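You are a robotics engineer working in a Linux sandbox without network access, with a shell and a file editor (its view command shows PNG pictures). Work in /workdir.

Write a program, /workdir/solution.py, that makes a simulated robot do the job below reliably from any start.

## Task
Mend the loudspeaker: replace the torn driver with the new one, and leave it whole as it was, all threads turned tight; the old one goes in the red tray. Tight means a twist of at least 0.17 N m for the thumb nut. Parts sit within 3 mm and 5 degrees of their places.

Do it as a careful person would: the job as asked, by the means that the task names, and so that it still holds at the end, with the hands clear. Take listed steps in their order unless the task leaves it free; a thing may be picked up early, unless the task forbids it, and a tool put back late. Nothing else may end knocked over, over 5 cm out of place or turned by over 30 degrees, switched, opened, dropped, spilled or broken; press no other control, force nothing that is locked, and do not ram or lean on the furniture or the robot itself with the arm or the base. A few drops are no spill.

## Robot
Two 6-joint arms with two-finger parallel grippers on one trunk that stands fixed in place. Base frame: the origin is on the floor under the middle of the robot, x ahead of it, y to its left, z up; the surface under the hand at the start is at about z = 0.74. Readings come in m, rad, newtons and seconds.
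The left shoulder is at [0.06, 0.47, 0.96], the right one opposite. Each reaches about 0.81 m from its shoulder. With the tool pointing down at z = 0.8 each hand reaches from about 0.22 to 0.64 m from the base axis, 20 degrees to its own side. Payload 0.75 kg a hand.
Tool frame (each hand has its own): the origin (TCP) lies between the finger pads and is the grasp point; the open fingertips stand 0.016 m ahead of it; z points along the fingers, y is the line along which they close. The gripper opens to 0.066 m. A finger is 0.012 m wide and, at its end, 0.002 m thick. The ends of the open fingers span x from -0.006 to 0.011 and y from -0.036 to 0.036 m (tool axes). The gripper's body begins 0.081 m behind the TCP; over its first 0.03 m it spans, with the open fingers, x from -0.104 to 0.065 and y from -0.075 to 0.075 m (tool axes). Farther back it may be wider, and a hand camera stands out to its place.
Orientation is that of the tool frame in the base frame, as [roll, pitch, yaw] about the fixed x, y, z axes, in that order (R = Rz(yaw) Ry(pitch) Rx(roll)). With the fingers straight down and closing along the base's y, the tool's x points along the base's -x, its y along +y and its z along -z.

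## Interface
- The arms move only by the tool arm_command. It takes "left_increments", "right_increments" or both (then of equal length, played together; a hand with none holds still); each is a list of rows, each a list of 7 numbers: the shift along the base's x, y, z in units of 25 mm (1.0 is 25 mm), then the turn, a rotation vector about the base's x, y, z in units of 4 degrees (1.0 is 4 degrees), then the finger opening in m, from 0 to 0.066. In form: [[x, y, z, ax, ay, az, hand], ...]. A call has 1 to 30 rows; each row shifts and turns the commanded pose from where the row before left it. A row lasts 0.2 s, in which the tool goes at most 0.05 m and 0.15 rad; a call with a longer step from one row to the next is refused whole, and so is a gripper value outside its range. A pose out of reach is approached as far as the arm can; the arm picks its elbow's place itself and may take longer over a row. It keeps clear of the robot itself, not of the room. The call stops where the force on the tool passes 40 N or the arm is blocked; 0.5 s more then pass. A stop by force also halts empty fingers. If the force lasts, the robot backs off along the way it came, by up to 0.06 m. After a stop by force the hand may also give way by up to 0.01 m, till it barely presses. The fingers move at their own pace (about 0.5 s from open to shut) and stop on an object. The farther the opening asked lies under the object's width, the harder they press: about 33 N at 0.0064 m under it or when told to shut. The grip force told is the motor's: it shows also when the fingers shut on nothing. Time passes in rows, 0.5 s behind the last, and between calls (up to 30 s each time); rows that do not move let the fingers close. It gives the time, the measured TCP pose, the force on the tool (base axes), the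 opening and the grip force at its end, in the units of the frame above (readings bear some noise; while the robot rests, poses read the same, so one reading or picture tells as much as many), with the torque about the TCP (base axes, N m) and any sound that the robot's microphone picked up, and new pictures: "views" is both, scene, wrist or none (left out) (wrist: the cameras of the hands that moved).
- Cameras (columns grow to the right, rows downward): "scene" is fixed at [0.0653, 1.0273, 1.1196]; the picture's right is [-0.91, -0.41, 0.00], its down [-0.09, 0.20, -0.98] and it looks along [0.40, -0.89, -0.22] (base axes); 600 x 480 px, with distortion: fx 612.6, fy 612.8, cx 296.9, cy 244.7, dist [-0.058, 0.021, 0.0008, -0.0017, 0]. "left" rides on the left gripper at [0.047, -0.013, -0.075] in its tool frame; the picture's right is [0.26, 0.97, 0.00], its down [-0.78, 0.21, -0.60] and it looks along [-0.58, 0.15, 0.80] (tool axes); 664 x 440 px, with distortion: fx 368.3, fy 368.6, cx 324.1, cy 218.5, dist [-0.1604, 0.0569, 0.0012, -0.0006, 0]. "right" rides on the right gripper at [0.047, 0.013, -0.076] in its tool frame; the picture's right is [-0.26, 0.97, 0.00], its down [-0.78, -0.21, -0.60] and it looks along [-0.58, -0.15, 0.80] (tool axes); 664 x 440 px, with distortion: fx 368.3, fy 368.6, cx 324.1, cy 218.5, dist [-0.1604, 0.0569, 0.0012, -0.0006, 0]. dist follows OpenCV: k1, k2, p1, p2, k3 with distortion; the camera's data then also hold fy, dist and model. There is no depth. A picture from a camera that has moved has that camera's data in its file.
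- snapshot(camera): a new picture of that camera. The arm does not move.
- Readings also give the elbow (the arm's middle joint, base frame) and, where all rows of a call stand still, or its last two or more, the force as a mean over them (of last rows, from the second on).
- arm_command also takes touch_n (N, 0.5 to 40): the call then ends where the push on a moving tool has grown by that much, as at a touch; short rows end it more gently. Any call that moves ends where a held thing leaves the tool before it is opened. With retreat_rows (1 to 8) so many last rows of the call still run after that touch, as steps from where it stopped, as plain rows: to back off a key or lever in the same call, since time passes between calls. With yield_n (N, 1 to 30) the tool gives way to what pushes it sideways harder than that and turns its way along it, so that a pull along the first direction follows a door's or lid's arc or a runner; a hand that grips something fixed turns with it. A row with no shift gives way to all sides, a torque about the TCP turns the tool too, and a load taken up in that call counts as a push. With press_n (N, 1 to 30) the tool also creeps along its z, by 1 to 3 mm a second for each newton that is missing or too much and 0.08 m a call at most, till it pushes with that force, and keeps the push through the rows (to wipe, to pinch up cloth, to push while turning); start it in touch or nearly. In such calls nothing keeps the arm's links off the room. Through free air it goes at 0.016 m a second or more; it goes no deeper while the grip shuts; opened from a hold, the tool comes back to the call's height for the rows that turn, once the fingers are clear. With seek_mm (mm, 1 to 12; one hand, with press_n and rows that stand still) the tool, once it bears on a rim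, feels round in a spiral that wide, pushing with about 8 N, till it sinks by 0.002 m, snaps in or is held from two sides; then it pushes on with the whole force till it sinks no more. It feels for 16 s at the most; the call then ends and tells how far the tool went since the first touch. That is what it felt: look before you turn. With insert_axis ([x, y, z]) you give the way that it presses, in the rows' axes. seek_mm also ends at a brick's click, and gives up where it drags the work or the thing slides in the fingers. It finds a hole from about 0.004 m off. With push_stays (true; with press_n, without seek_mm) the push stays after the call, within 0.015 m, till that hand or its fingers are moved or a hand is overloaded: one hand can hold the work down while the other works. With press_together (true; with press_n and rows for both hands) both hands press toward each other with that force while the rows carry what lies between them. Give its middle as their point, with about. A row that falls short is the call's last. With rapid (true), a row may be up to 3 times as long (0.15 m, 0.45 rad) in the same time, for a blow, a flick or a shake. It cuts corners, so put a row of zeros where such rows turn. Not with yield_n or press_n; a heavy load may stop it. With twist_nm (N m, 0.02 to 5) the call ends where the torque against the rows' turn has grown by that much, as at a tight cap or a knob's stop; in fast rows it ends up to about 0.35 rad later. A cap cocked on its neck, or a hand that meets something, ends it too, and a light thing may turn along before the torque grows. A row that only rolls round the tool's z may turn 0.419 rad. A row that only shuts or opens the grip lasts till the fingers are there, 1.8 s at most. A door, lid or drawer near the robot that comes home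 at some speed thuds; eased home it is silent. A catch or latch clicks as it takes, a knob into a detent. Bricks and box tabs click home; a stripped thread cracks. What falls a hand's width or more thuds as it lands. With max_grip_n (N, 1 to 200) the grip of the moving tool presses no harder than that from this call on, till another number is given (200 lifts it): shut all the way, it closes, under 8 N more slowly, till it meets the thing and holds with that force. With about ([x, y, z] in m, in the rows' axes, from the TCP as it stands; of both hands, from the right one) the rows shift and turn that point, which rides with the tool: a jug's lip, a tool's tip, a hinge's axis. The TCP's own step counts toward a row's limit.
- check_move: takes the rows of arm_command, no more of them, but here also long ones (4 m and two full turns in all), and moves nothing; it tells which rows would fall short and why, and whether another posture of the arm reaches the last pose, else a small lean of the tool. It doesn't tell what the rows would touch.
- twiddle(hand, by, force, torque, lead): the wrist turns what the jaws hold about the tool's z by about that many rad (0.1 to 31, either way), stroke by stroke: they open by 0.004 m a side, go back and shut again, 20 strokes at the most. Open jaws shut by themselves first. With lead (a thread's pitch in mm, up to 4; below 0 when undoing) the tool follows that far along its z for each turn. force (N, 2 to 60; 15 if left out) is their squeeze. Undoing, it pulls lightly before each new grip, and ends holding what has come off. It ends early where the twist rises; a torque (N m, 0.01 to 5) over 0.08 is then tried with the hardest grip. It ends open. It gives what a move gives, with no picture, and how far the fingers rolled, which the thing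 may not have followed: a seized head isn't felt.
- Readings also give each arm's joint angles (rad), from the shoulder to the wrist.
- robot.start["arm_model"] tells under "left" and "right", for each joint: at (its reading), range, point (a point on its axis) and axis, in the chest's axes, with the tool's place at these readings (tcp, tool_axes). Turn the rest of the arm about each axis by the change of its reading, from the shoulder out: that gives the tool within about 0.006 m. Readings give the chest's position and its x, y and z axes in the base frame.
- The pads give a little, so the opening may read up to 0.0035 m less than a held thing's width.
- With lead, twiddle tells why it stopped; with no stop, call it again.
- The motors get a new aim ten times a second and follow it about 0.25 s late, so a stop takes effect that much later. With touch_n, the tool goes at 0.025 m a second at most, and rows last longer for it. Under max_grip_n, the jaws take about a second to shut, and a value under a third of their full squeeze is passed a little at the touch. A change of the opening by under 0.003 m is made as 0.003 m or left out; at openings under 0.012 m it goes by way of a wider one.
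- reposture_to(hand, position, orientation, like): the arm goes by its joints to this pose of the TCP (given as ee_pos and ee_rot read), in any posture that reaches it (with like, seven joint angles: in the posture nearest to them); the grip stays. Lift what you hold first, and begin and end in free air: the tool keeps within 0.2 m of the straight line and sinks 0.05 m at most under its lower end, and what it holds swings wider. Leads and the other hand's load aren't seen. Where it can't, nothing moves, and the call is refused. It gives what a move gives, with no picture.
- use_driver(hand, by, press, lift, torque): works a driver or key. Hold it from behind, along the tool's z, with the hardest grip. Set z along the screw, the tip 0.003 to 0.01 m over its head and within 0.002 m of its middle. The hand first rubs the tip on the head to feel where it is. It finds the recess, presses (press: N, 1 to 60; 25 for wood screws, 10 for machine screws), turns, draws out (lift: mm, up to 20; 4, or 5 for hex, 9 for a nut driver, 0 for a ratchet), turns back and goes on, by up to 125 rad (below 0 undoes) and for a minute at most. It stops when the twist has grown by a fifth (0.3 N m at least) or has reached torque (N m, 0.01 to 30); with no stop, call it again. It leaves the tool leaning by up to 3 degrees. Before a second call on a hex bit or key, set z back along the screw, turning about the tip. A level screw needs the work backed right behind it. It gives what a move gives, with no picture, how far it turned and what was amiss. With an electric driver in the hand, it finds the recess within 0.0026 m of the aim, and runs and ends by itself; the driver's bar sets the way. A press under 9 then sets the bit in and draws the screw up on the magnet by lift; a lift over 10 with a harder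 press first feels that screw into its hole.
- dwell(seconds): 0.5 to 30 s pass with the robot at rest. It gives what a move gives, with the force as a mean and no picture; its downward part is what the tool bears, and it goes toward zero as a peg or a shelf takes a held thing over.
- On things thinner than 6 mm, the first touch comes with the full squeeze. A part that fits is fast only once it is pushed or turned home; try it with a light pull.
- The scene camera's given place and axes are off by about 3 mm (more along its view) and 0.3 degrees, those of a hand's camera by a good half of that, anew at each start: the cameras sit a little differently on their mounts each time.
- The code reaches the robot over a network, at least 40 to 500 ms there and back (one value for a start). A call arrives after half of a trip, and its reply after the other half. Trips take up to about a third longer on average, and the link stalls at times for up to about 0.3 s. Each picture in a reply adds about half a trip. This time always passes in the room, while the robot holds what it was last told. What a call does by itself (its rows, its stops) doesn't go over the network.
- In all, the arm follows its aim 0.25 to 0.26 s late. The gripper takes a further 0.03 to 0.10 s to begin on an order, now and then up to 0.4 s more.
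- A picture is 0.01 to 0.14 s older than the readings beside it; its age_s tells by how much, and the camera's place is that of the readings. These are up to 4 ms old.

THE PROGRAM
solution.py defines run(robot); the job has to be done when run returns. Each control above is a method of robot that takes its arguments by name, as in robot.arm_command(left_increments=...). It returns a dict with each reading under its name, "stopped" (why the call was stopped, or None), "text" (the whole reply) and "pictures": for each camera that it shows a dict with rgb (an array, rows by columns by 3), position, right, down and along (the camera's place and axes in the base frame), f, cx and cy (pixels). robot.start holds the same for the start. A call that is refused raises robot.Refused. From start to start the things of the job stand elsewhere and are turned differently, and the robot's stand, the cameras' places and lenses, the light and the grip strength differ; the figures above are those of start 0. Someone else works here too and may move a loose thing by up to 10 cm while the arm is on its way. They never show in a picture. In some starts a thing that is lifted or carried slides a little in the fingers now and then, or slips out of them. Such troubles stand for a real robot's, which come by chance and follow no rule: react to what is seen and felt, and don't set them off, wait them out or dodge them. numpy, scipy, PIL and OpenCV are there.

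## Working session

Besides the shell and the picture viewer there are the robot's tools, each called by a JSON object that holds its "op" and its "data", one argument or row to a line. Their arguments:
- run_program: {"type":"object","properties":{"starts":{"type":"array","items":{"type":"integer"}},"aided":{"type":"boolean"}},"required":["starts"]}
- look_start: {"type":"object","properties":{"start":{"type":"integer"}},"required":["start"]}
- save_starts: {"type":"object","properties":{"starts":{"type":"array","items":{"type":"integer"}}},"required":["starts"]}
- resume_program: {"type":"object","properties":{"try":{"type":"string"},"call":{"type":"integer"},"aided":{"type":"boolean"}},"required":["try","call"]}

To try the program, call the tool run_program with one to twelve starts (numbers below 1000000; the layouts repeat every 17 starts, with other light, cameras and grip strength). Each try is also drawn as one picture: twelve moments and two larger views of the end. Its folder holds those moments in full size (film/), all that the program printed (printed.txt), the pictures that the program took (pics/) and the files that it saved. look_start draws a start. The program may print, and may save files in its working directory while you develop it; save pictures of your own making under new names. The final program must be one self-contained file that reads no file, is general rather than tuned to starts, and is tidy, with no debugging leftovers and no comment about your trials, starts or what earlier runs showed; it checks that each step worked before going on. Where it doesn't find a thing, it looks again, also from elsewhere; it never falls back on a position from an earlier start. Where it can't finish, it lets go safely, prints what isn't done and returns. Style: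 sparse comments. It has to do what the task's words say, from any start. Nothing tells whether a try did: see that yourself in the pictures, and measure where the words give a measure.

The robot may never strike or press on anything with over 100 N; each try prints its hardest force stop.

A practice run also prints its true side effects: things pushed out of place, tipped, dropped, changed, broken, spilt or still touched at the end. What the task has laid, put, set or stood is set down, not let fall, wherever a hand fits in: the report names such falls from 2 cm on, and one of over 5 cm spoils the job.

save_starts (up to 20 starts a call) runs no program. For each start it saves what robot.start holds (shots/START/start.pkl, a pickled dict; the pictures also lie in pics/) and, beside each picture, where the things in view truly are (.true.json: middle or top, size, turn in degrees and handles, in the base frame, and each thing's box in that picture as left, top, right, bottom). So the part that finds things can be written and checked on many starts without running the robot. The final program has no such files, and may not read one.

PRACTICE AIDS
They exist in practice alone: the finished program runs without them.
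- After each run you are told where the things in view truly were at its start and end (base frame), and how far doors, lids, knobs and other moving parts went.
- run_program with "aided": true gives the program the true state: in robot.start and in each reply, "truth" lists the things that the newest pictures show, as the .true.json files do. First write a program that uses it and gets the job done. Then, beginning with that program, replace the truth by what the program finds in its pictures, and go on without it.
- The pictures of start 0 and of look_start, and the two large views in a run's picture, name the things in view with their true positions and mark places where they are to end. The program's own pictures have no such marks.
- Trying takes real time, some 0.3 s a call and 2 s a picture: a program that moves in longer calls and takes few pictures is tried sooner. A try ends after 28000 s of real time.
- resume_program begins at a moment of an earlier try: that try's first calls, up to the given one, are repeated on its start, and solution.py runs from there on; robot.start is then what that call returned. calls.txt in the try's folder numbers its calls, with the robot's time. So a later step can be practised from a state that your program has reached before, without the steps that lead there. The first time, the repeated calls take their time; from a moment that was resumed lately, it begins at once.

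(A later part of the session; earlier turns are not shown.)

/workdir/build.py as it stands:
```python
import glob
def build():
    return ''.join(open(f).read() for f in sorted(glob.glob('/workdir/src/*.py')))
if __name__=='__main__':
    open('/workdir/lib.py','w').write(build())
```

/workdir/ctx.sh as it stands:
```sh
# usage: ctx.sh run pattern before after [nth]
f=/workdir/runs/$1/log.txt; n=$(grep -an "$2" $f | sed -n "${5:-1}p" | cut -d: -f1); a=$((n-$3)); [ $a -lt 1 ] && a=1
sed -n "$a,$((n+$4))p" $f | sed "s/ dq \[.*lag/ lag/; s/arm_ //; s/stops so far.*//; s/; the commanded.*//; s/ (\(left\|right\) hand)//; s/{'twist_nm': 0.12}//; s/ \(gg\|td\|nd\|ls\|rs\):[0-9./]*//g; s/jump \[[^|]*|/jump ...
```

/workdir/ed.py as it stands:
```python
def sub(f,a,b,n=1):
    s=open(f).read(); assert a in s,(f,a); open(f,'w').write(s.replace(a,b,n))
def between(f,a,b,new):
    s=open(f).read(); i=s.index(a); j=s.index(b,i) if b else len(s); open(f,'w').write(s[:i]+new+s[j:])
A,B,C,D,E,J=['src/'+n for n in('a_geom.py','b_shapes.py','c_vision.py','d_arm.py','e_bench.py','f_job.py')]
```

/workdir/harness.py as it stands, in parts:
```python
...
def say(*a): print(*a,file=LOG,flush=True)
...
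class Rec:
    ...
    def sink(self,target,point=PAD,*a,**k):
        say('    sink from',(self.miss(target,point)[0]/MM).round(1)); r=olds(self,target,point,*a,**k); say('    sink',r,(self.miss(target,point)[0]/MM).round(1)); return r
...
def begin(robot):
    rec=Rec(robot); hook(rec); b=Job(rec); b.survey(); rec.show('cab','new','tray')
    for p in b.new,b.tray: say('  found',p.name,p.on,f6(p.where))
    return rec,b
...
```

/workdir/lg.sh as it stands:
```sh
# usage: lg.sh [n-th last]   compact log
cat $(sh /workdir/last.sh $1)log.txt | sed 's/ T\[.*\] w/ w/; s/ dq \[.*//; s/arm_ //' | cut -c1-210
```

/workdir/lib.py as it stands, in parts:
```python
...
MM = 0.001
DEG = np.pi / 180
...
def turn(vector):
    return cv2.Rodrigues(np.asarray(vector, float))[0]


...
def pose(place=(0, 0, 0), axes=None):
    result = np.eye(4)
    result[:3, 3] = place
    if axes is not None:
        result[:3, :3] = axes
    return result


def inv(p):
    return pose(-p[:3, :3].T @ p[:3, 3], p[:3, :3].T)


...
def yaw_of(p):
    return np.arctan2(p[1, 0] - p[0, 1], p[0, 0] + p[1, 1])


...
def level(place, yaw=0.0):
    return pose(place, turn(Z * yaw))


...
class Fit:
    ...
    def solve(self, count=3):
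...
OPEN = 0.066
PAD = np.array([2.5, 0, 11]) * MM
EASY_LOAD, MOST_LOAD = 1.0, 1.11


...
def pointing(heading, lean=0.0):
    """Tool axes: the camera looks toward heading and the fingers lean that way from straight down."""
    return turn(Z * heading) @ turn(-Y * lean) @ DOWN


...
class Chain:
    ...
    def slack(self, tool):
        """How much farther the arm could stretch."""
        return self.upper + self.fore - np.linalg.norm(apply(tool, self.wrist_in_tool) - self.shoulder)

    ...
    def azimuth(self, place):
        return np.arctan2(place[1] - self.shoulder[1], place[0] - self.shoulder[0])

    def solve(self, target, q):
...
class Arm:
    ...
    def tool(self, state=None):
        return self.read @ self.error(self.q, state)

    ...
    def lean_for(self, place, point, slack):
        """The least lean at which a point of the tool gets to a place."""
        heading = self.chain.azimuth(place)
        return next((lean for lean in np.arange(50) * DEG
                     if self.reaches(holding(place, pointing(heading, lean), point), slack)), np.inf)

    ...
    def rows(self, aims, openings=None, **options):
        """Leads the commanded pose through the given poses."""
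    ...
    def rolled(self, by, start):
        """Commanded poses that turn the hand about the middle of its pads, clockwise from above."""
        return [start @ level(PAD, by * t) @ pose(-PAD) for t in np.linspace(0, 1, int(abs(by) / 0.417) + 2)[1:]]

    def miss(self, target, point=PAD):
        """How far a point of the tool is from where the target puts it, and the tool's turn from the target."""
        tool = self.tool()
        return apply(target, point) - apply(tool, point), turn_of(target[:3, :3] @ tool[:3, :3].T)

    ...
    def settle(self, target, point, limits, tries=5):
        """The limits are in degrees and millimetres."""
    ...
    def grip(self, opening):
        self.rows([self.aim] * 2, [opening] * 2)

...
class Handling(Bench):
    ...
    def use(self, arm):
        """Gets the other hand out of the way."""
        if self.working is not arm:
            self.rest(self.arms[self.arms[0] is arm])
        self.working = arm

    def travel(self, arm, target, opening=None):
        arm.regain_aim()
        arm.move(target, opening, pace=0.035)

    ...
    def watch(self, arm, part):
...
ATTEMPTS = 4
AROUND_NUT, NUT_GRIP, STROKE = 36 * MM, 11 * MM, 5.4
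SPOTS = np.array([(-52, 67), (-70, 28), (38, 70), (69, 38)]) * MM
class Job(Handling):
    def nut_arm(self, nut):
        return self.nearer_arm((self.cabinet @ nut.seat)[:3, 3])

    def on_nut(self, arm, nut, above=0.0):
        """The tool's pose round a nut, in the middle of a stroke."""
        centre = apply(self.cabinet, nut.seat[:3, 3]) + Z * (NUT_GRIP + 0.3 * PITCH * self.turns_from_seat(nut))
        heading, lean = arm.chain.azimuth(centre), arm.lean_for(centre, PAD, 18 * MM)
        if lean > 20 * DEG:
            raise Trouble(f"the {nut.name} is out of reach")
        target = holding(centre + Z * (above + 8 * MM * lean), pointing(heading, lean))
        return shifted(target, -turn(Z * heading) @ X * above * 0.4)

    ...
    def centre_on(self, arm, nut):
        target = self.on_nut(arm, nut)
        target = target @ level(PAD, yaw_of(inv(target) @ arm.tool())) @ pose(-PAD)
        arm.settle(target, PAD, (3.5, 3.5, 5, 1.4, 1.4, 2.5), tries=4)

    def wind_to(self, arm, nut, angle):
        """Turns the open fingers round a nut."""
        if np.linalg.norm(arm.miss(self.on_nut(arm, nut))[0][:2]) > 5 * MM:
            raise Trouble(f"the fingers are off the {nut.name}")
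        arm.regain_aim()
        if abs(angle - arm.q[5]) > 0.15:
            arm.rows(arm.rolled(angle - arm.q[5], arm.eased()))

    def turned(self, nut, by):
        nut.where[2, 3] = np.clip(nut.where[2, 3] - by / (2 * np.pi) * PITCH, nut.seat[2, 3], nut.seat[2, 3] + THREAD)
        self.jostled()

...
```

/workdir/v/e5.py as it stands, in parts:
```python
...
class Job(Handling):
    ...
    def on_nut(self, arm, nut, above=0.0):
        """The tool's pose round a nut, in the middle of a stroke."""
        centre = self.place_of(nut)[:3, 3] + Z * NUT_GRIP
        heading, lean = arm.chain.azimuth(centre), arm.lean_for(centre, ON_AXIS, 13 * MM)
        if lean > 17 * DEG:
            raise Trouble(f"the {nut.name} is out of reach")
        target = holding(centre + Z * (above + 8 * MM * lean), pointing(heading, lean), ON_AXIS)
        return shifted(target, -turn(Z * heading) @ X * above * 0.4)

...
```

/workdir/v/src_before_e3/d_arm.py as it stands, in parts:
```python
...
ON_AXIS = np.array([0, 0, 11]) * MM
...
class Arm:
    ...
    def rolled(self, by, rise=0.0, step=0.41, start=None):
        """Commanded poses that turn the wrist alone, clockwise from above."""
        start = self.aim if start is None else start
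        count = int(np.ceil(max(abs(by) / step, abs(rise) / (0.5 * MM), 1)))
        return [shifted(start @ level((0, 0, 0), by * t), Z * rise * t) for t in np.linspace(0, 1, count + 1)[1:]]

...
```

{"op": "run_program", "data": {
  "starts": [3,8],
  "aided": true
}}

```text
start 3: the program crashed; ended at 79 s after 36 calls; force stops 0; side effects: none; picture: runs/035_start3/film.png
truly, at the start (base frame, m): new driver middle [0.486, -0.301, 0.774], turned 96.0 degrees; spacer sleeve middle [0.46, 0.017, 0.865], turned -90.0 degrees; spacer sleeve middle [0.46, -0.117, 0.865], turned -90.0 degrees; speaker guard middle [0.46, -0.05, 0.885], turned -90.0 degrees; thumb nut middle [0.46, 0.017, 0.888], turned -90.0 degrees; thumb nut middle [0.46, -0.117, 0.888], turned -90.0 degrees; torn driver middle [0.46, -0.05, 0.836], turned -90.0 degrees; red tray top [0.399, 0.231, 0.745], turned -94.0 degrees; loudspeaker cabinet middle [0.46, -0.05, 0.816], turned -90.0 degrees; red tray middle [0.399, 0.231, 0.754], turned -94.0 degrees
truly, at the end (base frame, m): new driver middle [0.486, -0.301, 0.774], turned 96.0 degrees; spacer sleeve middle [0.459, 0.019, 0.865], turned -88.0 degrees; speaker guard middle [0.461, -0.048, 0.885], turned -89.0 degrees; thumb nut middle [0.459, 0.019, 0.891], turned 138.0 degrees; thumb nut middle [0.462, -0.115, 0.888], turned -89.0 degrees; torn driver middle [0.461, -0.048, 0.836], turned -89.0 degrees; red tray top [0.399, 0.231, 0.745], turned -94.0 degrees; loudspeaker cabinet middle [0.461, -0.048, 0.816], turned -89.0 degrees; red tray middle [0.399, 0.231, 0.754], turned -94.0 degrees; valve tray middle [0.425, 0.145, 0.579], turned -90.0 degrees; fittings tray middle [0.425, -0.15, 0.578],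 turned -90.0 degrees; loudspeaker leaflet middle [0.688, 0.375, 0.873], turned -99.0 degrees
Traceback (most recent call last):
  File "solution.py", line 4, in run
    rec,b=begin(robot); b.undo(b.nuts[0]); b.do_up(b.nuts[0]); b.undo(b.nuts[1]); b.do_up(b.nuts[1])
                        ~~~~~~^^^^^^^^^^^
  File "/workdir/lib.py", line 1605, in undo
    self.stroke(arm, nut, -STROKE)
    ~~~~~~~~~~~^^^^^^^^^^^^^^^^^^^
  File "/workdir/harness.py", line 69, in stroke
    r=oldt(self,arm,nut,by,**k); say('    stroke miss',(arm.miss(self.on_nut(arm,nut))[0]@arm.tool()[:3,:3]/MM).round(1),'lean %.1f slack %.0f'%(np.arccos(-arm.tool()[2,2])/DEG,arm.chain.slack(arm.read)/MM)); return r
  File "/workdir/lib.py", line 1582, in stroke
    self.wind_to(arm, nut, -by / 2)
    ~~~~~~~~~~~~^^^^^^^^^^^^^^^^^^^
  File "/workdir/lib.py", line 1571, in wind_to
    raise Trouble(f"the fingers are off the {nut.name}")
lib.Trouble: the fingers are off the left nut

start 8: the program crashed; ended at 44 s after 28 calls; force stops 0; side effects: none; picture: runs/035_start8/film.png
truly, at the start (base frame, m): new driver middle [0.511, -0.33, 0.774], turned -94.0 degrees; spacer sleeve middle [0.51, -0.033, 0.865], turned -90.0 degrees; spacer sleeve middle [0.51, -0.167, 0.865], turned -90.0 degrees; speaker guard middle [0.51, -0.1, 0.885], turned -90.0 degrees; thumb nut middle [0.51, -0.033, 0.888], turned -90.0 degrees; thumb nut middle [0.51, -0.167, 0.888], turned -90.0 degrees; torn driver middle [0.51, -0.1, 0.836], turned -90.0 degrees; red tray top [0.471, 0.215, 0.745], turned -73.0 degrees; loudspeaker cabinet middle [0.51, -0.1, 0.816], turned -90.0 degrees; red tray middle [0.471, 0.215, 0.754], turned -73.0 degrees
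truly, at the end (base frame, m): new driver middle [0.511, -0.33, 0.774], turned -94.0 degrees; spacer sleeve middle [0.512, -0.027, 0.865], turned -96.0 degrees; speaker guard middle [0.505, -0.093, 0.885], turned -96.0 degrees; thumb nut middle [0.512, -0.027, 0.889], turned -5.0 degrees; thumb nut middle [0.499, -0.16, 0.888], turned -96.0 degrees; torn driver middle [0.505, -0.093, 0.836], turned -96.0 degrees; red tray top [0.471, 0.215, 0.745], turned -73.0 degrees; loudspeaker cabinet middle [0.505, -0.093, 0.816], turned -96.0 degrees; red tray middle [0.471, 0.215, 0.754], turned -73.0 degrees; valve tray middle [0.475, 0.095, 0.579], turned -90.0 degrees; fittings tray middle [0.475, -0.2, 0.578], turned -90.0 degrees; loudspeaker leaflet middle [0.759, 0.338, 0.873], turned -84.0 degrees
Traceback (most recent call last):
  File "solution.py", line 4, in run
    rec,b=begin(robot); b.undo(b.nuts[0]); b.do_up(b.nuts[0]); b.undo(b.nuts[1]); b.do_up(b.nuts[1])
                        ~~~~~~^^^^^^^^^^^
  File "/workdir/lib.py", line 1605, in undo
    self.stroke(arm, nut, -STROKE)
    ~~~~~~~~~~~^^^^^^^^^^^^^^^^^^^
  File "/workdir/harness.py", line 69, in stroke
    r=oldt(self,arm,nut,by,**k); say('    stroke miss',(arm.miss(self.on_nut(arm,nut))[0]@arm.tool()[:3,:3]/MM).round(1),'lean %.1f slack %.0f'%(np.arccos(-arm.tool()[2,2])/DEG,arm.chain.slack(arm.read)/MM)); return r
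  File "/workdir/lib.py", line 1582, in stroke
    self.wind_to(arm, nut, -by / 2)
    ~~~~~~~~~~~~^^^^^^^^^^^^^^^^^^^
  File "/workdir/lib.py", line 1571, in wind_to
    raise Trouble(f"the fingers are off the {nut.name}")
lib.Trouble: the fingers are off the left nut
```

```bash
cd /workdir; sh ctx.sh 035_start3 "#7 " 0 60 | grep -v "corr"; echo; sh ctx.sh 035_start8 "#7 " 0 60 | cut -c1-150
```

```text
 #7 t16 l n4 d[ 7.9 -7.2 -12.1] r1 -> [459.4 15.9 905. ] F[-3.6 5.2 -0.8] T[0.13, 0.02, 0.03] w40.0 g0
 miss [ 1.7 0.8 -1.4] [-0. -0.1 -0. ] lag [ 2. 2. -30. 1. 1. 5.] slack 21 load 0.92
 #8 t19 l n9 d[-6.1 4.7 7.8] r153 -> [454.8 18.5 896.2] F[ 5. -4.3 0.1] T[0.01, 0.0, 0.01] w40.0 g0
 #9 t20 l n1 d[2.5 0.2 6.3] r1 -> [456.3 19.8 899.4] F[ 0.3 -1.2 -1.6] T[-0.09, 0.01, -0.03] w40.0 g0
 #10 t21 l n1 d[ 1. -1.3 3.2] r1 -> [457. 18.8 902.8] F[ 2.8 -4. -0.3] T[0.08, 0.05, 0.01] w40.0 g0
 #11 t24 l n29 d[ -2.2 0.8 -11. ] r1 -> [455.1 16.2 909.7] F[-0.9 0.1 0.2] T[-0.11, -0.03, 0.0] w20.8 g0 stopped in row 7: the held thing left the tool
 #12 t26 l n2 d[0. 0. 0.] r0 -> [455.4 17.1 907.7] F[ 1.2 -1.9 0.4] T[0.09, 0.02, 0.02] w35.8 g0
 look #13 l 2.8s cab 0.62/370 jump [ -0.25 0.22 -0.82] ln:0.63/158 rn:0.58/70 turns 0.37
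 stroke miss [-1. 2.9 5.7] lean 11.8 slack 23
 look #14 l 2.3s cab 0.62/370 jump [ 0.02 -0.04 0.07] ln:0.64/158 rn:0.57/70 turns 0.39
 #15 t28 repo l n1 d[0 0 0] r0 -> [454.2 18.2 906.8] F[-2.7 4.4 -1. ] T[-0.09, -0.1, -0.02] w35.8 g0
 #16 t31 l n7 d[-1.3 3.1 8.3] r103 -> [452.1 22. 897.9] F[ 4.5 -6.8 0.1] T[0.06, 0.09, 0.01] w35.8 g0
 #17 t32 l n1 d[ 5.9 -4. 6.7] r3 -> [457.3 19.4 902.7] F[ 3.5 -4.3 -0.6] T[0.08, 0.05, 0.05] w35.8 g0
 #18 t33 l n1 d[-1. -1.6 -0. ] r1 -> [456.5 18. 903.3] F[ 1.3 -1.5 -1.7] T[0.13, 0.04, 0.01] w35.8 g0
 #19 t36 l n29 d[-0.9 1.8 -9.5] r1 -> [456.3 14.2 911.8] F[-1.3 0.4 -1.1] T[-0.04, 0.0, -0.01] w21.1 g0 stopped in row 7: the held thing left the tool
 #20 t38 l n2 d[0. 0. 0.] r0 -> [456.3 14.2 911.8] F[-0.6 0.8 -0. ] T[0.0, 0.01, -0.01] w36.2 g0
 look #21 l 2.0s cab 0.67/301 jump [ -0.32 0.24 -0.52] ln:0.63/157 rn:0.61/70 turns 0.60
 stroke miss [2.5 0.8 9.2] lean 13.0 slack 24
 #22 t40 repo l n1 d[0 0 0] r0 -> [455.6 14.6 910.6] F[ 0.9 -1.1 1.4] T[0.0, -0.04, -0.03] w36.2 g0
 #23 t42 l n7 d[-1.3 1.6 9.9] r107 -> [452.8 18.1 902.4] F[ 5. -6.3 0.8] T[0.03, 0.08, 0.02] w36.2 g0
 #24 t44 l n1 d[4.6 0.1 0.7] r1 -> [455.9 19.4 902.4] F[ 2.4 -3. -1.2] T[0.08, 0.06, -0.03] w36.2 g0
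 #25 t51 l n29 d[-2.4 1. -8.4] r1 -> [455.9 18.8 898.4] F[ 3.8 -4.4 0. ] T[0.03, 0.05, 0.01] w36.3 g0
 stroke miss [ 1.7 0.4 -3.7] lean 12.2 slack 28
 look #26 l 2.5s cab 0.78/186 jump [ 0.84 1.93 0.06] ln:0.62/171 turns 1.19
 #27 t53 l n1 d[-0.4 2.2 7.5] r0 -> [454.9 20. 900.9] F[ 3.3 -4.3 -0.7] T[-0.11, -0.04, 0.01] w36.3 g0
 #28 t60 l n29 d[-0.6 -1.6 -9. ] r1 -> [454.2 18.9 898. ] F[ 3.7 -4.9 0.6] T[0.07, 0.06, 0.01] w36.2 g0
 stroke miss [ 1.9 -1.5 -4.4] lean 11.7 slack 27
 #29 t61 l n1 d[2.1 1.2 7.5] r1 -> [456.2 20.5 900.3] F[ 4.9 -6.1 0.2] T[0.08, 0.08, -0.03] w36.2 g0
 #30 t69 l n29 d[-0.8 -0.7 -8.1] r1 -> [456.1 20.9 895.2] F[ 3.8 -4.8 0.6] T[0.05, 0.1, -0.04] w36.4 g0
 stroke miss [ 1.4 1.4 -7.4] lean 11.5 slack 28
 look #31 l 2.4s cab 0.78/183 jump [ -0.30 0.28 -0.13] ln:0.67/181 turns 2.82
 #32 t71 l n1 d[-0.7 0.9 10.7] r1 -> [454.9 22.4 899. ] F[ 1.7 -0.7 -2.4] T[-0.1, 0.0, 0.01] w36.4 g0
 #33 t72 l n1 d[ 1.3 -1.6 3.8] r1 -> [455.7 21.5 904.2] F[ 1. -2.1 -0.3] T[0.06, 0.01, -0.01] w36.4 g0
 #34 t76 l n29 d[ -1.2 1.8 -10.6] r2 -> [464.3 27.8 910.3] F[-2.4 2.8 1.3] T[-0.12, -0.05, -0.03] w19.5 g5 stopped in row 13: the held thing left the tool
 #35 t78 l n2 d[0. 0. 0.] r0 -> [464.3 27.9 910.6] F[-1. 1.2 0. ] T[-0.02, -0.03, 0.02] w36.4 g0
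 look #36 l 1.9s cab 0.79/163 jump [ 0.13 0.45 -0.27] ln:0.66/167 turns 3.46
 stroke miss [ 7.6 -1.6 7.6] lean 11.8 slack 25

 #7 t14 r n4 d[ 5.4 3.9 -18.7] r1 -> [508.2 -28.9 903.2] F[-4. -5.2 -0.7] T[0.05, -0.09, 0.02] w40.1 g0
 miss [0.9 0.3 0.3] [ 0.1 -0.2 -0.1] lag [ 3. -7. -17. -2. 1. 0.] slack 19 load 0.94
 #8 t17 r n9 d[-1.9 -5.5 6.8] r153 -> [506.5 -35.6 899.1] F[ 1.1 1.9 -0.6] T[-0.12, 0.03, -0.04] w40.1 g0
 #9 t18 r n1 d[-0.2 3.6 10.7] r2 -> [504. -29.6 901. ] F[2.7 3.4 0.2] T[-0.1, 0.03, -0.01] w40.1 g0
 corr [ 0.3 -0.7 0.1 2.3 2.8 3.3] > [-0.4 0.1 -0.5 -0.3 -3.3 1.1] cmd [ 0. -16. 0. 14. -10. -14.] got [ 5. -2. -1. 14. -11. -5.] lag [ -2. -44. -7. 3.
 #10 t18 r n1 d[ 2.9 -2.9 0.3] r1 -> [507.1 -30.6 903.8] F[ 3.6 3.9 -0.7] T[0.03, 0.04, -0.01] w40.1 g0
 corr [-0.4 0.1 -0.5 -0.3 -3.3 1.1] > [ 0.2 0.6 0.3 -1.9 -0.2 -1.5] cmd [ 0. -0. 0. -22. -0. 19.] got [ -1. -3. -0. -14. -6. 14.] lag [ -2. -41. -6. -
 #11 t19 r n1 d[-1.5 -1.6 -0.8] r1 -> [506.2 -32.7 904.4] F[ 2.2 1.5 -1.8] T[0.1, -0.06, -0.01] w40.1 g0
 corr [ 0.2 0.6 0.3 -1.9 -0.2 -1.5] > [ 0.4 0.2 0.3 0.3 0.7 -2. ] cmd [ 0. -0. 0. -0. 12. 0.] got [-0. -4. 4. -4. 8. -0.] lag [ -2. -37. -10. -2. 5. 2
 #12 t22 r n29 d[-0.8 1.1 -8. ] r1 -> [508.3 -30.5 912.4] F[4.8 4.8 4.9] T[-0.1, 0.11, 0.02] w21.4 g0 stopped in row 6: the held thing left the tool
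 #13 t23 r n2 d[0. 0. 0.] r0 -> [507.6 -31.3 911.5] F[-2.3 -2.5 -0.9] T[0.08, -0.04, 0.02] w36.2 g0
 look #14 r 2.3s cab 0.78/159 jump [ -2.24 3.51 0.30] ln:0.67/154 turns 0.05
 stroke miss [0.5 2.1 8.4] lean 16.3 slack 21
 look #15 r 2.0s cab 0.79/159 jump [ -0.05 -0.02 -0.06] ln:0.67/154 turns -0.06
 #16 t24 repo r n1 d[0 0 0] r0 -> [507. -31.7 909.3] F[-3.4 -3.4 -1. ] T[0.05, -0.09, 0.0] w36.2 g0
 #17 t26 r n6 d[-1.2 -1.9 8.5] r83 -> [505.1 -34. 900.3] F[5.9 5.9 0.3] T[-0.09, 0.05, -0.02] w36.2 g0
 #18 t27 r n1 d[2.2 5.7 1.9] r2 -> [506.6 -28.8 901.8] F[5.3 5.3 0.5] T[-0.09, 0.07, 0.03] w36.2 g0
 corr [ 0.5 -1.6 0.2 4.8 2. 2.5] > [-0.1 -0.2 0.4 -0.2 -0.6 0.8] cmd [ 0. -0. 0. 12. -30. 0.] got [ 1. -0. -0. 10. -25. 5.] lag [ 2. -39. -6. 1. -3. 2
 #19 t32 r n29 d[ 0.5 -1.4 -8.3] r1 -> [502.3 -25.6 907.5] F[-3.6 -3.3 4.1] T[0.14, 0.03, -0.03] w20.6 g7 stopped in row 14: the held thing left the t
 #20 t33 r n2 d[0. 0. 0.] r0 -> [502.8 -26.4 907.8] F[-2.8 -3. 0.1] T[0.08, -0.04, 0.01] w35.5 g0
 look #21 r 2.1s cab 0.81/112 jump [ -2.72 3.44 -0.02] ln:0.69/158 turns 0.70
 stroke miss [ 1.7 -2.4 5.8] lean 16.5 slack 23
 #22 t34 repo r n1 d[0 0 0] r0 -> [501.2 -26.9 905. ] F[1.2 1.4 1.9] T[-0.08, 0.01, -0.01] w35.5 g0
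 #23 t38 r n14 d[ 3.6 -3.6 10. ] r278 -> [503. -29.7 897.2] F[ 4.5 5. -1. ] T[0.01, 0.02, 0.0] w35.5 g0
 #24 t38 r n1 d[5. 2.6 6. ] r2 -> [507.6 -27.4 901.2] F[5.7 5.7 0. ] T[-0.07, 0.03, -0.01] w35.5 g0
 corr [-0. -2.7 -0. 6. -1.3 5.7] > [ 0.4 -1. 0.3 0.8 0.6 1.8] cmd [ 0. -6. 0. -10. -27. 7.] got [ 0. -6. 5. -10. -29. 6.] lag [ 0. -42. -5. -1. -2. 5.
 #25 t42 r n29 d[-0.2 -0.2 -9.5] r1 -> [499.8 -14.6 908. ] F[0.4 0.7 3.5] T[-0.08, 0.04, -0.05] w19.9 g2 stopped in row 12: the held thing left the to
 #26 t43 r n2 d[0. 0. 0.] r0 -> [500. -14.7 908.2] F[-0.7 -0.8 0.3] T[0.02, 0.01, -0.04] w36.0 g0
 look #27 r 2.3s cab 0.80/168 jump [ -0.41 0.73 0.43] ln:0.71/166 turns 1.05
 stroke miss [ 9.1 -2.1 4.3] lean 17.6 slack 19
 look #28 r 2.0s cab 0.80/168 jump [ 0.01 -0.01 0.07] ln:0.72/167 turns 0.98
```

```bash
cd /workdir; cat > e1.py <<'E'
from ed import *
sub(D,"PAD = np.array([2.5, 0, 11]) * MM\n","PAD = np.array([2.5, 0, 11]) * MM\nON_AXIS = np.array([0.8, 0, 11]) * MM\n")
sub(D,'''        """Commanded poses that turn the hand about the middle of its pads, clockwise from above."""
        return [start @ level(PAD, by * t) @ pose(-PAD) for t in np.linspace(0, 1, int(abs(by) / 0.417) + 2)[1:]]''',
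'''        """Commanded poses that turn the wrist alone, clockwise from above."""
        return [start @ level((0, 0, 0), by * t) for t in np.linspace(0, 1, int(abs(by) / 0.417) + 2)[1:]]''')
sub(J,"arm.lean_for(centre, PAD, 18 * MM)","arm.lean_for(centre, ON_AXIS, 13 * MM)")
sub(J,"8 * MM * lean), pointing(heading, lean))","8 * MM * lean), pointing(heading, lean), ON_AXIS)")
sub(J,'''target @ level(PAD, yaw_of(inv(target) @ arm.tool())) @ pose(-PAD)
        arm.settle(target, PAD,''','''target @ level(ON_AXIS, yaw_of(inv(target) @ arm.tool())) @ pose(-ON_AXIS)
        arm.settle(target, ON_AXIS,''')
sub(J,"arm.miss(self.on_nut(arm, nut))[0][:2]","arm.miss(self.on_nut(arm, nut), ON_AXIS)[0][:2]")
sub(J,"36 * MM, 11 * MM, 5.4","36 * MM, 9.5 * MM, 5.4")
sub('harness.py',"arm.miss(self.on_nut(arm,nut))[0]","arm.miss(self.on_nut(arm,nut),ON_AXIS)[0]")
E
python3 e1.py; python3 build.py; cat > solution.py <<'E'
import sys; sys.path.insert(0,'/workdir')
from harness import *
def run(robot):
    rec,b=begin(robot); nut=b.nuts[0]; arm=b.nut_arm(nut)
    b.use(arm); b.travel(arm,b.on_nut(arm,nut,.05),.04); b.watch(arm,nut); b.travel(arm,b.on_nut(arm,nut,.018)); b.watch(arm,nut)
    def tell(s):
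        T=b.on_nut(arm,nut); W=turn(Z*arm.chain.azimuth(T[:3,3]))
        say('EXP',s,'at',(-arm.miss(T,ON_AXIS)[0]@W/MM).round(1),'lean %.1f slack %.0f'%(np.arccos(-arm.tool()[2,2])/DEG,arm.chain.slack(arm.read)/MM),'lag',((arm.chain.solve(arm.aim,arm.q)-arm.q)*1000).round(),'F',arm.force,'T',arm.torque,'w',arm.width)
    arm.sink(b.on_nut(arm,nut),ON_AXIS,1*MM,(3,3,5,1.2,1.2,1.5)); tell('sunk')
    arm.opening=AROUND_NUT
    for by in 2.7,-5.4,5.4:
        arm.rows(arm.rolled(by,arm.aim)); tell('wound')
    b.watch(arm,nut); tell('seen')
    for k in range(6):
        arm.grip(nut.width-4*MM); tell('  shut')
        for j in range(4):
            arm.rows(arm.rolled(-1.35,arm.aim)); tell('    q %.1f'%arm.q[5])
        b.turned(nut,-5.4); arm.grip(AROUND_NUT); tell('  open')
        arm.rows(arm.rolled(5.4,arm.aim)); tell('back'); b.watch(arm,nut); tell('seen')
E
```

```text
(no output)
```

{"op": "run_program", "data": {
  "starts": [3,8]
}}

```text
start 3: the program crashed; ended at 38 s after 18 calls; force stops 0; side effects: mo guard is still touched; mo nut1 is still touched; picture: runs/036_start3/film.png
truly, at the start (base frame, m): new driver middle [0.486, -0.301, 0.774], turned 96.0 degrees; spacer sleeve middle [0.46, 0.017, 0.865], turned -90.0 degrees; spacer sleeve middle [0.46, -0.117, 0.865], turned -90.0 degrees; speaker guard middle [0.46, -0.05, 0.885], turned -90.0 degrees; thumb nut middle [0.46, 0.017, 0.888], turned -90.0 degrees; thumb nut middle [0.46, -0.117, 0.888], turned -90.0 degrees; torn driver middle [0.46, -0.05, 0.836], turned -90.0 degrees; red tray top [0.399, 0.231, 0.745], turned -94.0 degrees; loudspeaker cabinet middle [0.46, -0.05, 0.816], turned -90.0 degrees; red tray middle [0.399, 0.231, 0.754], turned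 -94.0 degrees
truly, at the end (base frame, m): new driver middle [0.486, -0.301, 0.774], turned 96.0 degrees; spacer sleeve middle [0.473, 0.014, 0.865], turned -94.0 degrees; spacer sleeve middle [0.465, -0.12, 0.865], turned -94.0 degrees; speaker guard middle [0.469, -0.053, 0.885], turned -94.0 degrees; thumb nut middle [0.474, 0.014, 0.888], turned -7.0 degrees; torn driver middle [0.469, -0.053, 0.836], turned -94.0 degrees; red tray top [0.399, 0.231, 0.745], turned -94.0 degrees; loudspeaker cabinet middle [0.469, -0.053, 0.816], turned -94.0 degrees; red tray middle [0.399, 0.231, 0.754], turned -94.0 degrees; valve tray middle [0.425, 0.145, 0.579], turned -90.0 degrees; fittings tray middle [0.425, -0.15, 0.578], turned -90.0 degrees; loudspeaker leaflet middle [0.688, 0.375, 0.873], turned -99.0 degrees
Traceback (most recent call last):
  File "solution.py", line 17, in run
    arm.rows(arm.rolled(-1.35,arm.aim)); tell('    q %.1f'%arm.q[5])
    ~~~~~~~~^^^^^^^^^^^^^^^^^^^^^^^^^^^
  File "/workdir/lib.py", line 936, in rows
    self.call("arm_command", **{self.side + "_increments": np.array(steps[at:at + 30]).tolist()},
    ~~~~~~~~~^^^^^^^^^^^^^^^^^^^^^^^^^^^^^^^^^^^^^^^^^^^^^^^^^^^^^^^^^^^^^^^^^^^^^^^^^^^^^^^^^^^^
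  File "/workdir/lib.py", line 923, in call
    raise Trouble(f"the {self.side} arm fell short: {self.stopped}")
lib.Trouble: the left arm fell short: stopped in row 3 (left hand): the held thing left the tool; the commanded pose is now the measured one

start 8: the program crashed; ended at 25 s after 13 calls; force stops 0; side effects: mo guard is still touched; mo nut1 is still touched; picture: runs/036_start8/film.png
truly, at the start (base frame, m): new driver middle [0.511, -0.33, 0.774], turned -94.0 degrees; spacer sleeve middle [0.51, -0.033, 0.865], turned -90.0 degrees; spacer sleeve middle [0.51, -0.167, 0.865], turned -90.0 degrees; speaker guard middle [0.51, -0.1, 0.885], turned -90.0 degrees; thumb nut middle [0.51, -0.033, 0.888], turned -90.0 degrees; thumb nut middle [0.51, -0.167, 0.888], turned -90.0 degrees; torn driver middle [0.51, -0.1, 0.836], turned -90.0 degrees; red tray top [0.471, 0.215, 0.745], turned -73.0 degrees; loudspeaker cabinet middle [0.51, -0.1, 0.816], turned -90.0 degrees; red tray middle [0.471, 0.215, 0.754], turned -73.0 degrees
truly, at the end (base frame, m): new driver middle [0.511, -0.33, 0.774], turned -94.0 degrees; spacer sleeve middle [0.51, -0.018, 0.865], turned -95.0 degrees; spacer sleeve middle [0.497, -0.152, 0.865], turned -95.0 degrees; speaker guard middle [0.504, -0.085, 0.885], turned -95.0 degrees; thumb nut middle [0.51, -0.018, 0.887], turned -168.0 degrees; thumb nut middle [0.497, -0.152, 0.888], turned -96.0 degrees; torn driver middle [0.504, -0.085, 0.836], turned -95.0 degrees; red tray top [0.471, 0.215, 0.745], turned -73.0 degrees; loudspeaker cabinet middle [0.504, -0.085, 0.816], turned -95.0 degrees; red tray middle [0.471, 0.215, 0.754], turned -73.0 degrees; valve tray middle [0.475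, 0.095, 0.579], turned -90.0 degrees; fittings tray middle [0.475, -0.2, 0.578], turned -90.0 degrees
Traceback (most recent call last):
  File "solution.py", line 13, in run
    b.watch(arm,nut); tell('seen')
    ~~~~~~~^^^^^^^^^
  File "/workdir/lib.py", line 1396, in watch
    raise Trouble(f"the {part.name} is not where it should be")
lib.Trouble: the left nut is not where it should be
```

```bash
cd /workdir; for s in 3 8; do grep -a "EXP\|stopped" runs/036_start$s/log.txt | sed 's/  */ /g; s/EXP//' | cut -c1-125 | head -36; done
```

```text
 sunk at [ 2.4 -0.5 -2. ] lean 9.9 slack 13 lag [ 1. -4. -18. -0. 1. -1.] F [-1.6 0.9 1. ] T [0.1 0.04 0.04] w 0.04
 wound at [ 5.8 -0.1 -1.9] lean 10.1 slack 12 lag [ 1. -14. -2. 1. -2. 5.] F [ 1.3 -0.7 1.1] T [0.06 0.03 0.01] w 0.036
 wound at [ 0.1 27.5 -6.2] lean 8.4 slack 12 lag [-39. -21. 2. 17. -28. -31.] F [-7.5 15.6 0.6] T [ 0.11 0. -0.26] w 0.036
 wound at [ 5. 0.2 -3.3] lean 9.8 slack 12 lag [ 0. -16. -2. -0. -5. 2.] F [-1.2 0.3 -0.5] T [ 0.01 -0.04 0. ] w 0.036
 seen at [ 2. -3.5 -2.9] lean 9.8 slack 12 lag [ 0. -16. -2. -0. -5. 2.] F [-1.2 0.3 -0.5] T [ 0.01 -0.04 0. ] w 0.036
 shut at [ 1.7 1.6 -4.2] lean 9.7 slack 12 lag [ -6. -13. -11. 4. -0. 4.] F [ 0.74 -0.37 5.92] T [0.18 0.11 0.03] w 0.0238
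 q 1.4 at [ 1.1 11. -5.1] lean 9.3 slack 12 lag [-17. -15. -9. 7. -7. -9.] F [0.1 3. 0.3] T [ 0.2 0.07 -0.02] w 0.0225
 #18 t38 arm_ l n4 d[0. 0. 0.] r77 -> [474.5 30.8 894.2] F[-1.2 2.1 1. ] T[-0.05, -0.04, -0.05] w19.6 g1 stopped in row 3 (le
 sunk at [-0.6 -0.1 0.4] lean 14.3 slack 15 lag [ 1. -3. -21. 1. 6. -2.] F [-1.4 -0.6 0. ] T [-0.08 0.04 -0.01] w 0.0401
 wound at [ 1. -0.6 -0.9] lean 14.2 slack 15 lag [ 2. -8. -16. 1. 4. 6.] F [-1.4 -0.2 -0.5] T [-0.01 0.02 -0.01] w 0.036
 wound at [ 1.6 3.9 -0.4] lean 14.3 slack 14 lag [ -5. -10. -12. -1. 4. -9.] F [-1.4 -0.1 0.4] T [ 0.03 0.03 -0.04] w 0.0362
 wound at [ -1.7 -12.2 -3.8] lean 13.2 slack 14 lag [ 19. -15. -10. 5. -12. 10.] F [-2.5 -4.9 4.1] T [-0.09 0.2 0.13] w 0.036
```

```bash
cd /workdir; for s in 13 9 4; do grep -a "turns\| n1 d\[0. 0. 0.\] r[0-9]" runs/034_start$s/log.txt | sed -n '/turns [45]/,$p' | sed 's/.*turns /\nturns /; s/.*n1 d.0. 0. 0.. r\([0-9]*\) .*T\[.*, \(.*\)\] w.*/\1:\2/' | tr '\n' ' ' | sed 's/  */ /g' | cut -c1-1500; echo; echo; done
```

```text
 turns 4.02 turns 5.67 turns 5.75 turns 6.17 turns -0.14 turns -0.07 turns 0.74 turns 2.28 turns 3.95 turns 5.59 turns 5.75 turns 6.28 0:0.01 turns 5.12 turns 3.49 turns 1.75 turns 1.13 turns 0.44 turns 0.53 16:0.0 16:0.04 16:0.01 16:0.0 16:0.02 16:0.07 15:0.04 16:0.02 16:0.03 16:0.03 16:0.03 16:0.04 16:0.05 turns -0.04 turns -0.07 16:0.08 14:0.12 9:0.18 6:0.27 1:0.25 2:0.28 turns -0.19 turns 5.05 turns 3.43 turns 1.88 turns 1.01 turns 0.51 turns 0.71 16:0.07 13:0.01 16:0.06 16:0.04 16:0.04 16:0.04 16:0.05 14:0.03 16:0.05 13:0.03 16:0.03 16:0.04 16:0.03 turns 0.08 turns 0.13 16:0.03 16:0.04 16:0.07 14:0.16 7:0.24 3:0.29 turns 0.13 


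 turns 5.52 turns 6.01 turns 6.25 turns 0.12 turns 0.15 turns 0.70 turns 2.40 turns 3.93 turns 5.66 turns 5.86 turns 6.25 turns 5.41 turns 5.40 turns 5.94 turns 6.28 turns 5.08 turns 3.36 turns 2.45 turns 1.62 turns 1.69 turns 1.66 turns 1.54 turns 0.72 turns 1.03 16:0.02 16:0.03 16:0.02 16:0.05 16:0.04 16:0.04 16:0.02 16:0.03 16:0.03 15:0.09 8:0.05 13:0.02 16:0.01 turns 0.22 turns 0.31 16:0.03 16:0.03 16:0.06 15:0.02 16:0.05 16:0.04 16:0.05 12:0.04 13:0.12 6:0.2 3:0.22 1:0.18 4:0.22 2:0.26 turns -0.10 turns 0.04 turns 0.28 turns 0.05 16:0.29 1:0.23 4:0.26 1:0.21 5:0.13 8:0.29 1:0.29 turns -0.07 turns 4.97 turns 3.34 turns 2.61 turns 1.72 turns 0.87 turns 0.96 16:0.02 16:0.01 16:0.05 16:0.03 16:0.02 16:0.04 16:0.04 16:0.05 16:-0.02 16:0.03 16:0.0 16:0.03 16:0.04 turns 0.26 turns 0.35 16:0.03 16:0.04 16:0.04 16:0.06 16:0.0 16:0.04 16:0.0 16:0.06 16:0.07 14:0.0 16:0.05 16:0.14 8:0.2 5:0.22 5:0.31 turns -0.14 


 turns 5.49 turns 5.93 turns 6.09 turns 0.00 turns 0.07 turns 0.86 turns 2.53 turns 4.09 turns 5.65 turns 5.82 turns 6.35 turns 5.21 turns 3.55 turns 1.78 turns 0.98 turns 0.54 turns 0.53 16:0.02 16:0.01 16:0.03 16:0.02 16:0.06 16:0.08 12:0.02 16:0.01 16:0.06 16:0.05 16:0.04 16:0.02 16:0.04 turns 0.14 turns 0.13 16:0.02 16:0.04 16:0.07 14:0.08 12:0.11 9:0.17 6:0.22 4:0.26 1:0.27 turns 0.02 turns 4.85 turns 4.93 turns 5.69 turns 5.64 turns 4.85 turns 4.83 turns 4.98 turns 5.06 turns 4.47 turns 2.77 turns 1.94 turns 1.08 turns 1.32 turns 1.38 turns 1.06 turns 0.96 turns 1.09 turns 0.78 turns 0.76 16:0.03 16:0.05 16:0.04 16:0.0 16:0.03 16:0.0 16:0.02 16:0.05 16:0.05 16:0.05 16:0.08 14:0.03 16:0.04 turns 0.15 turns 0.28 16:0.03 16:0.04 16:0.04 16:-0.03 16:0.07 13:0.08 12:0.17 6:0.22 4:0.26 1:0.25 2:0.3 turns -0.12 
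```

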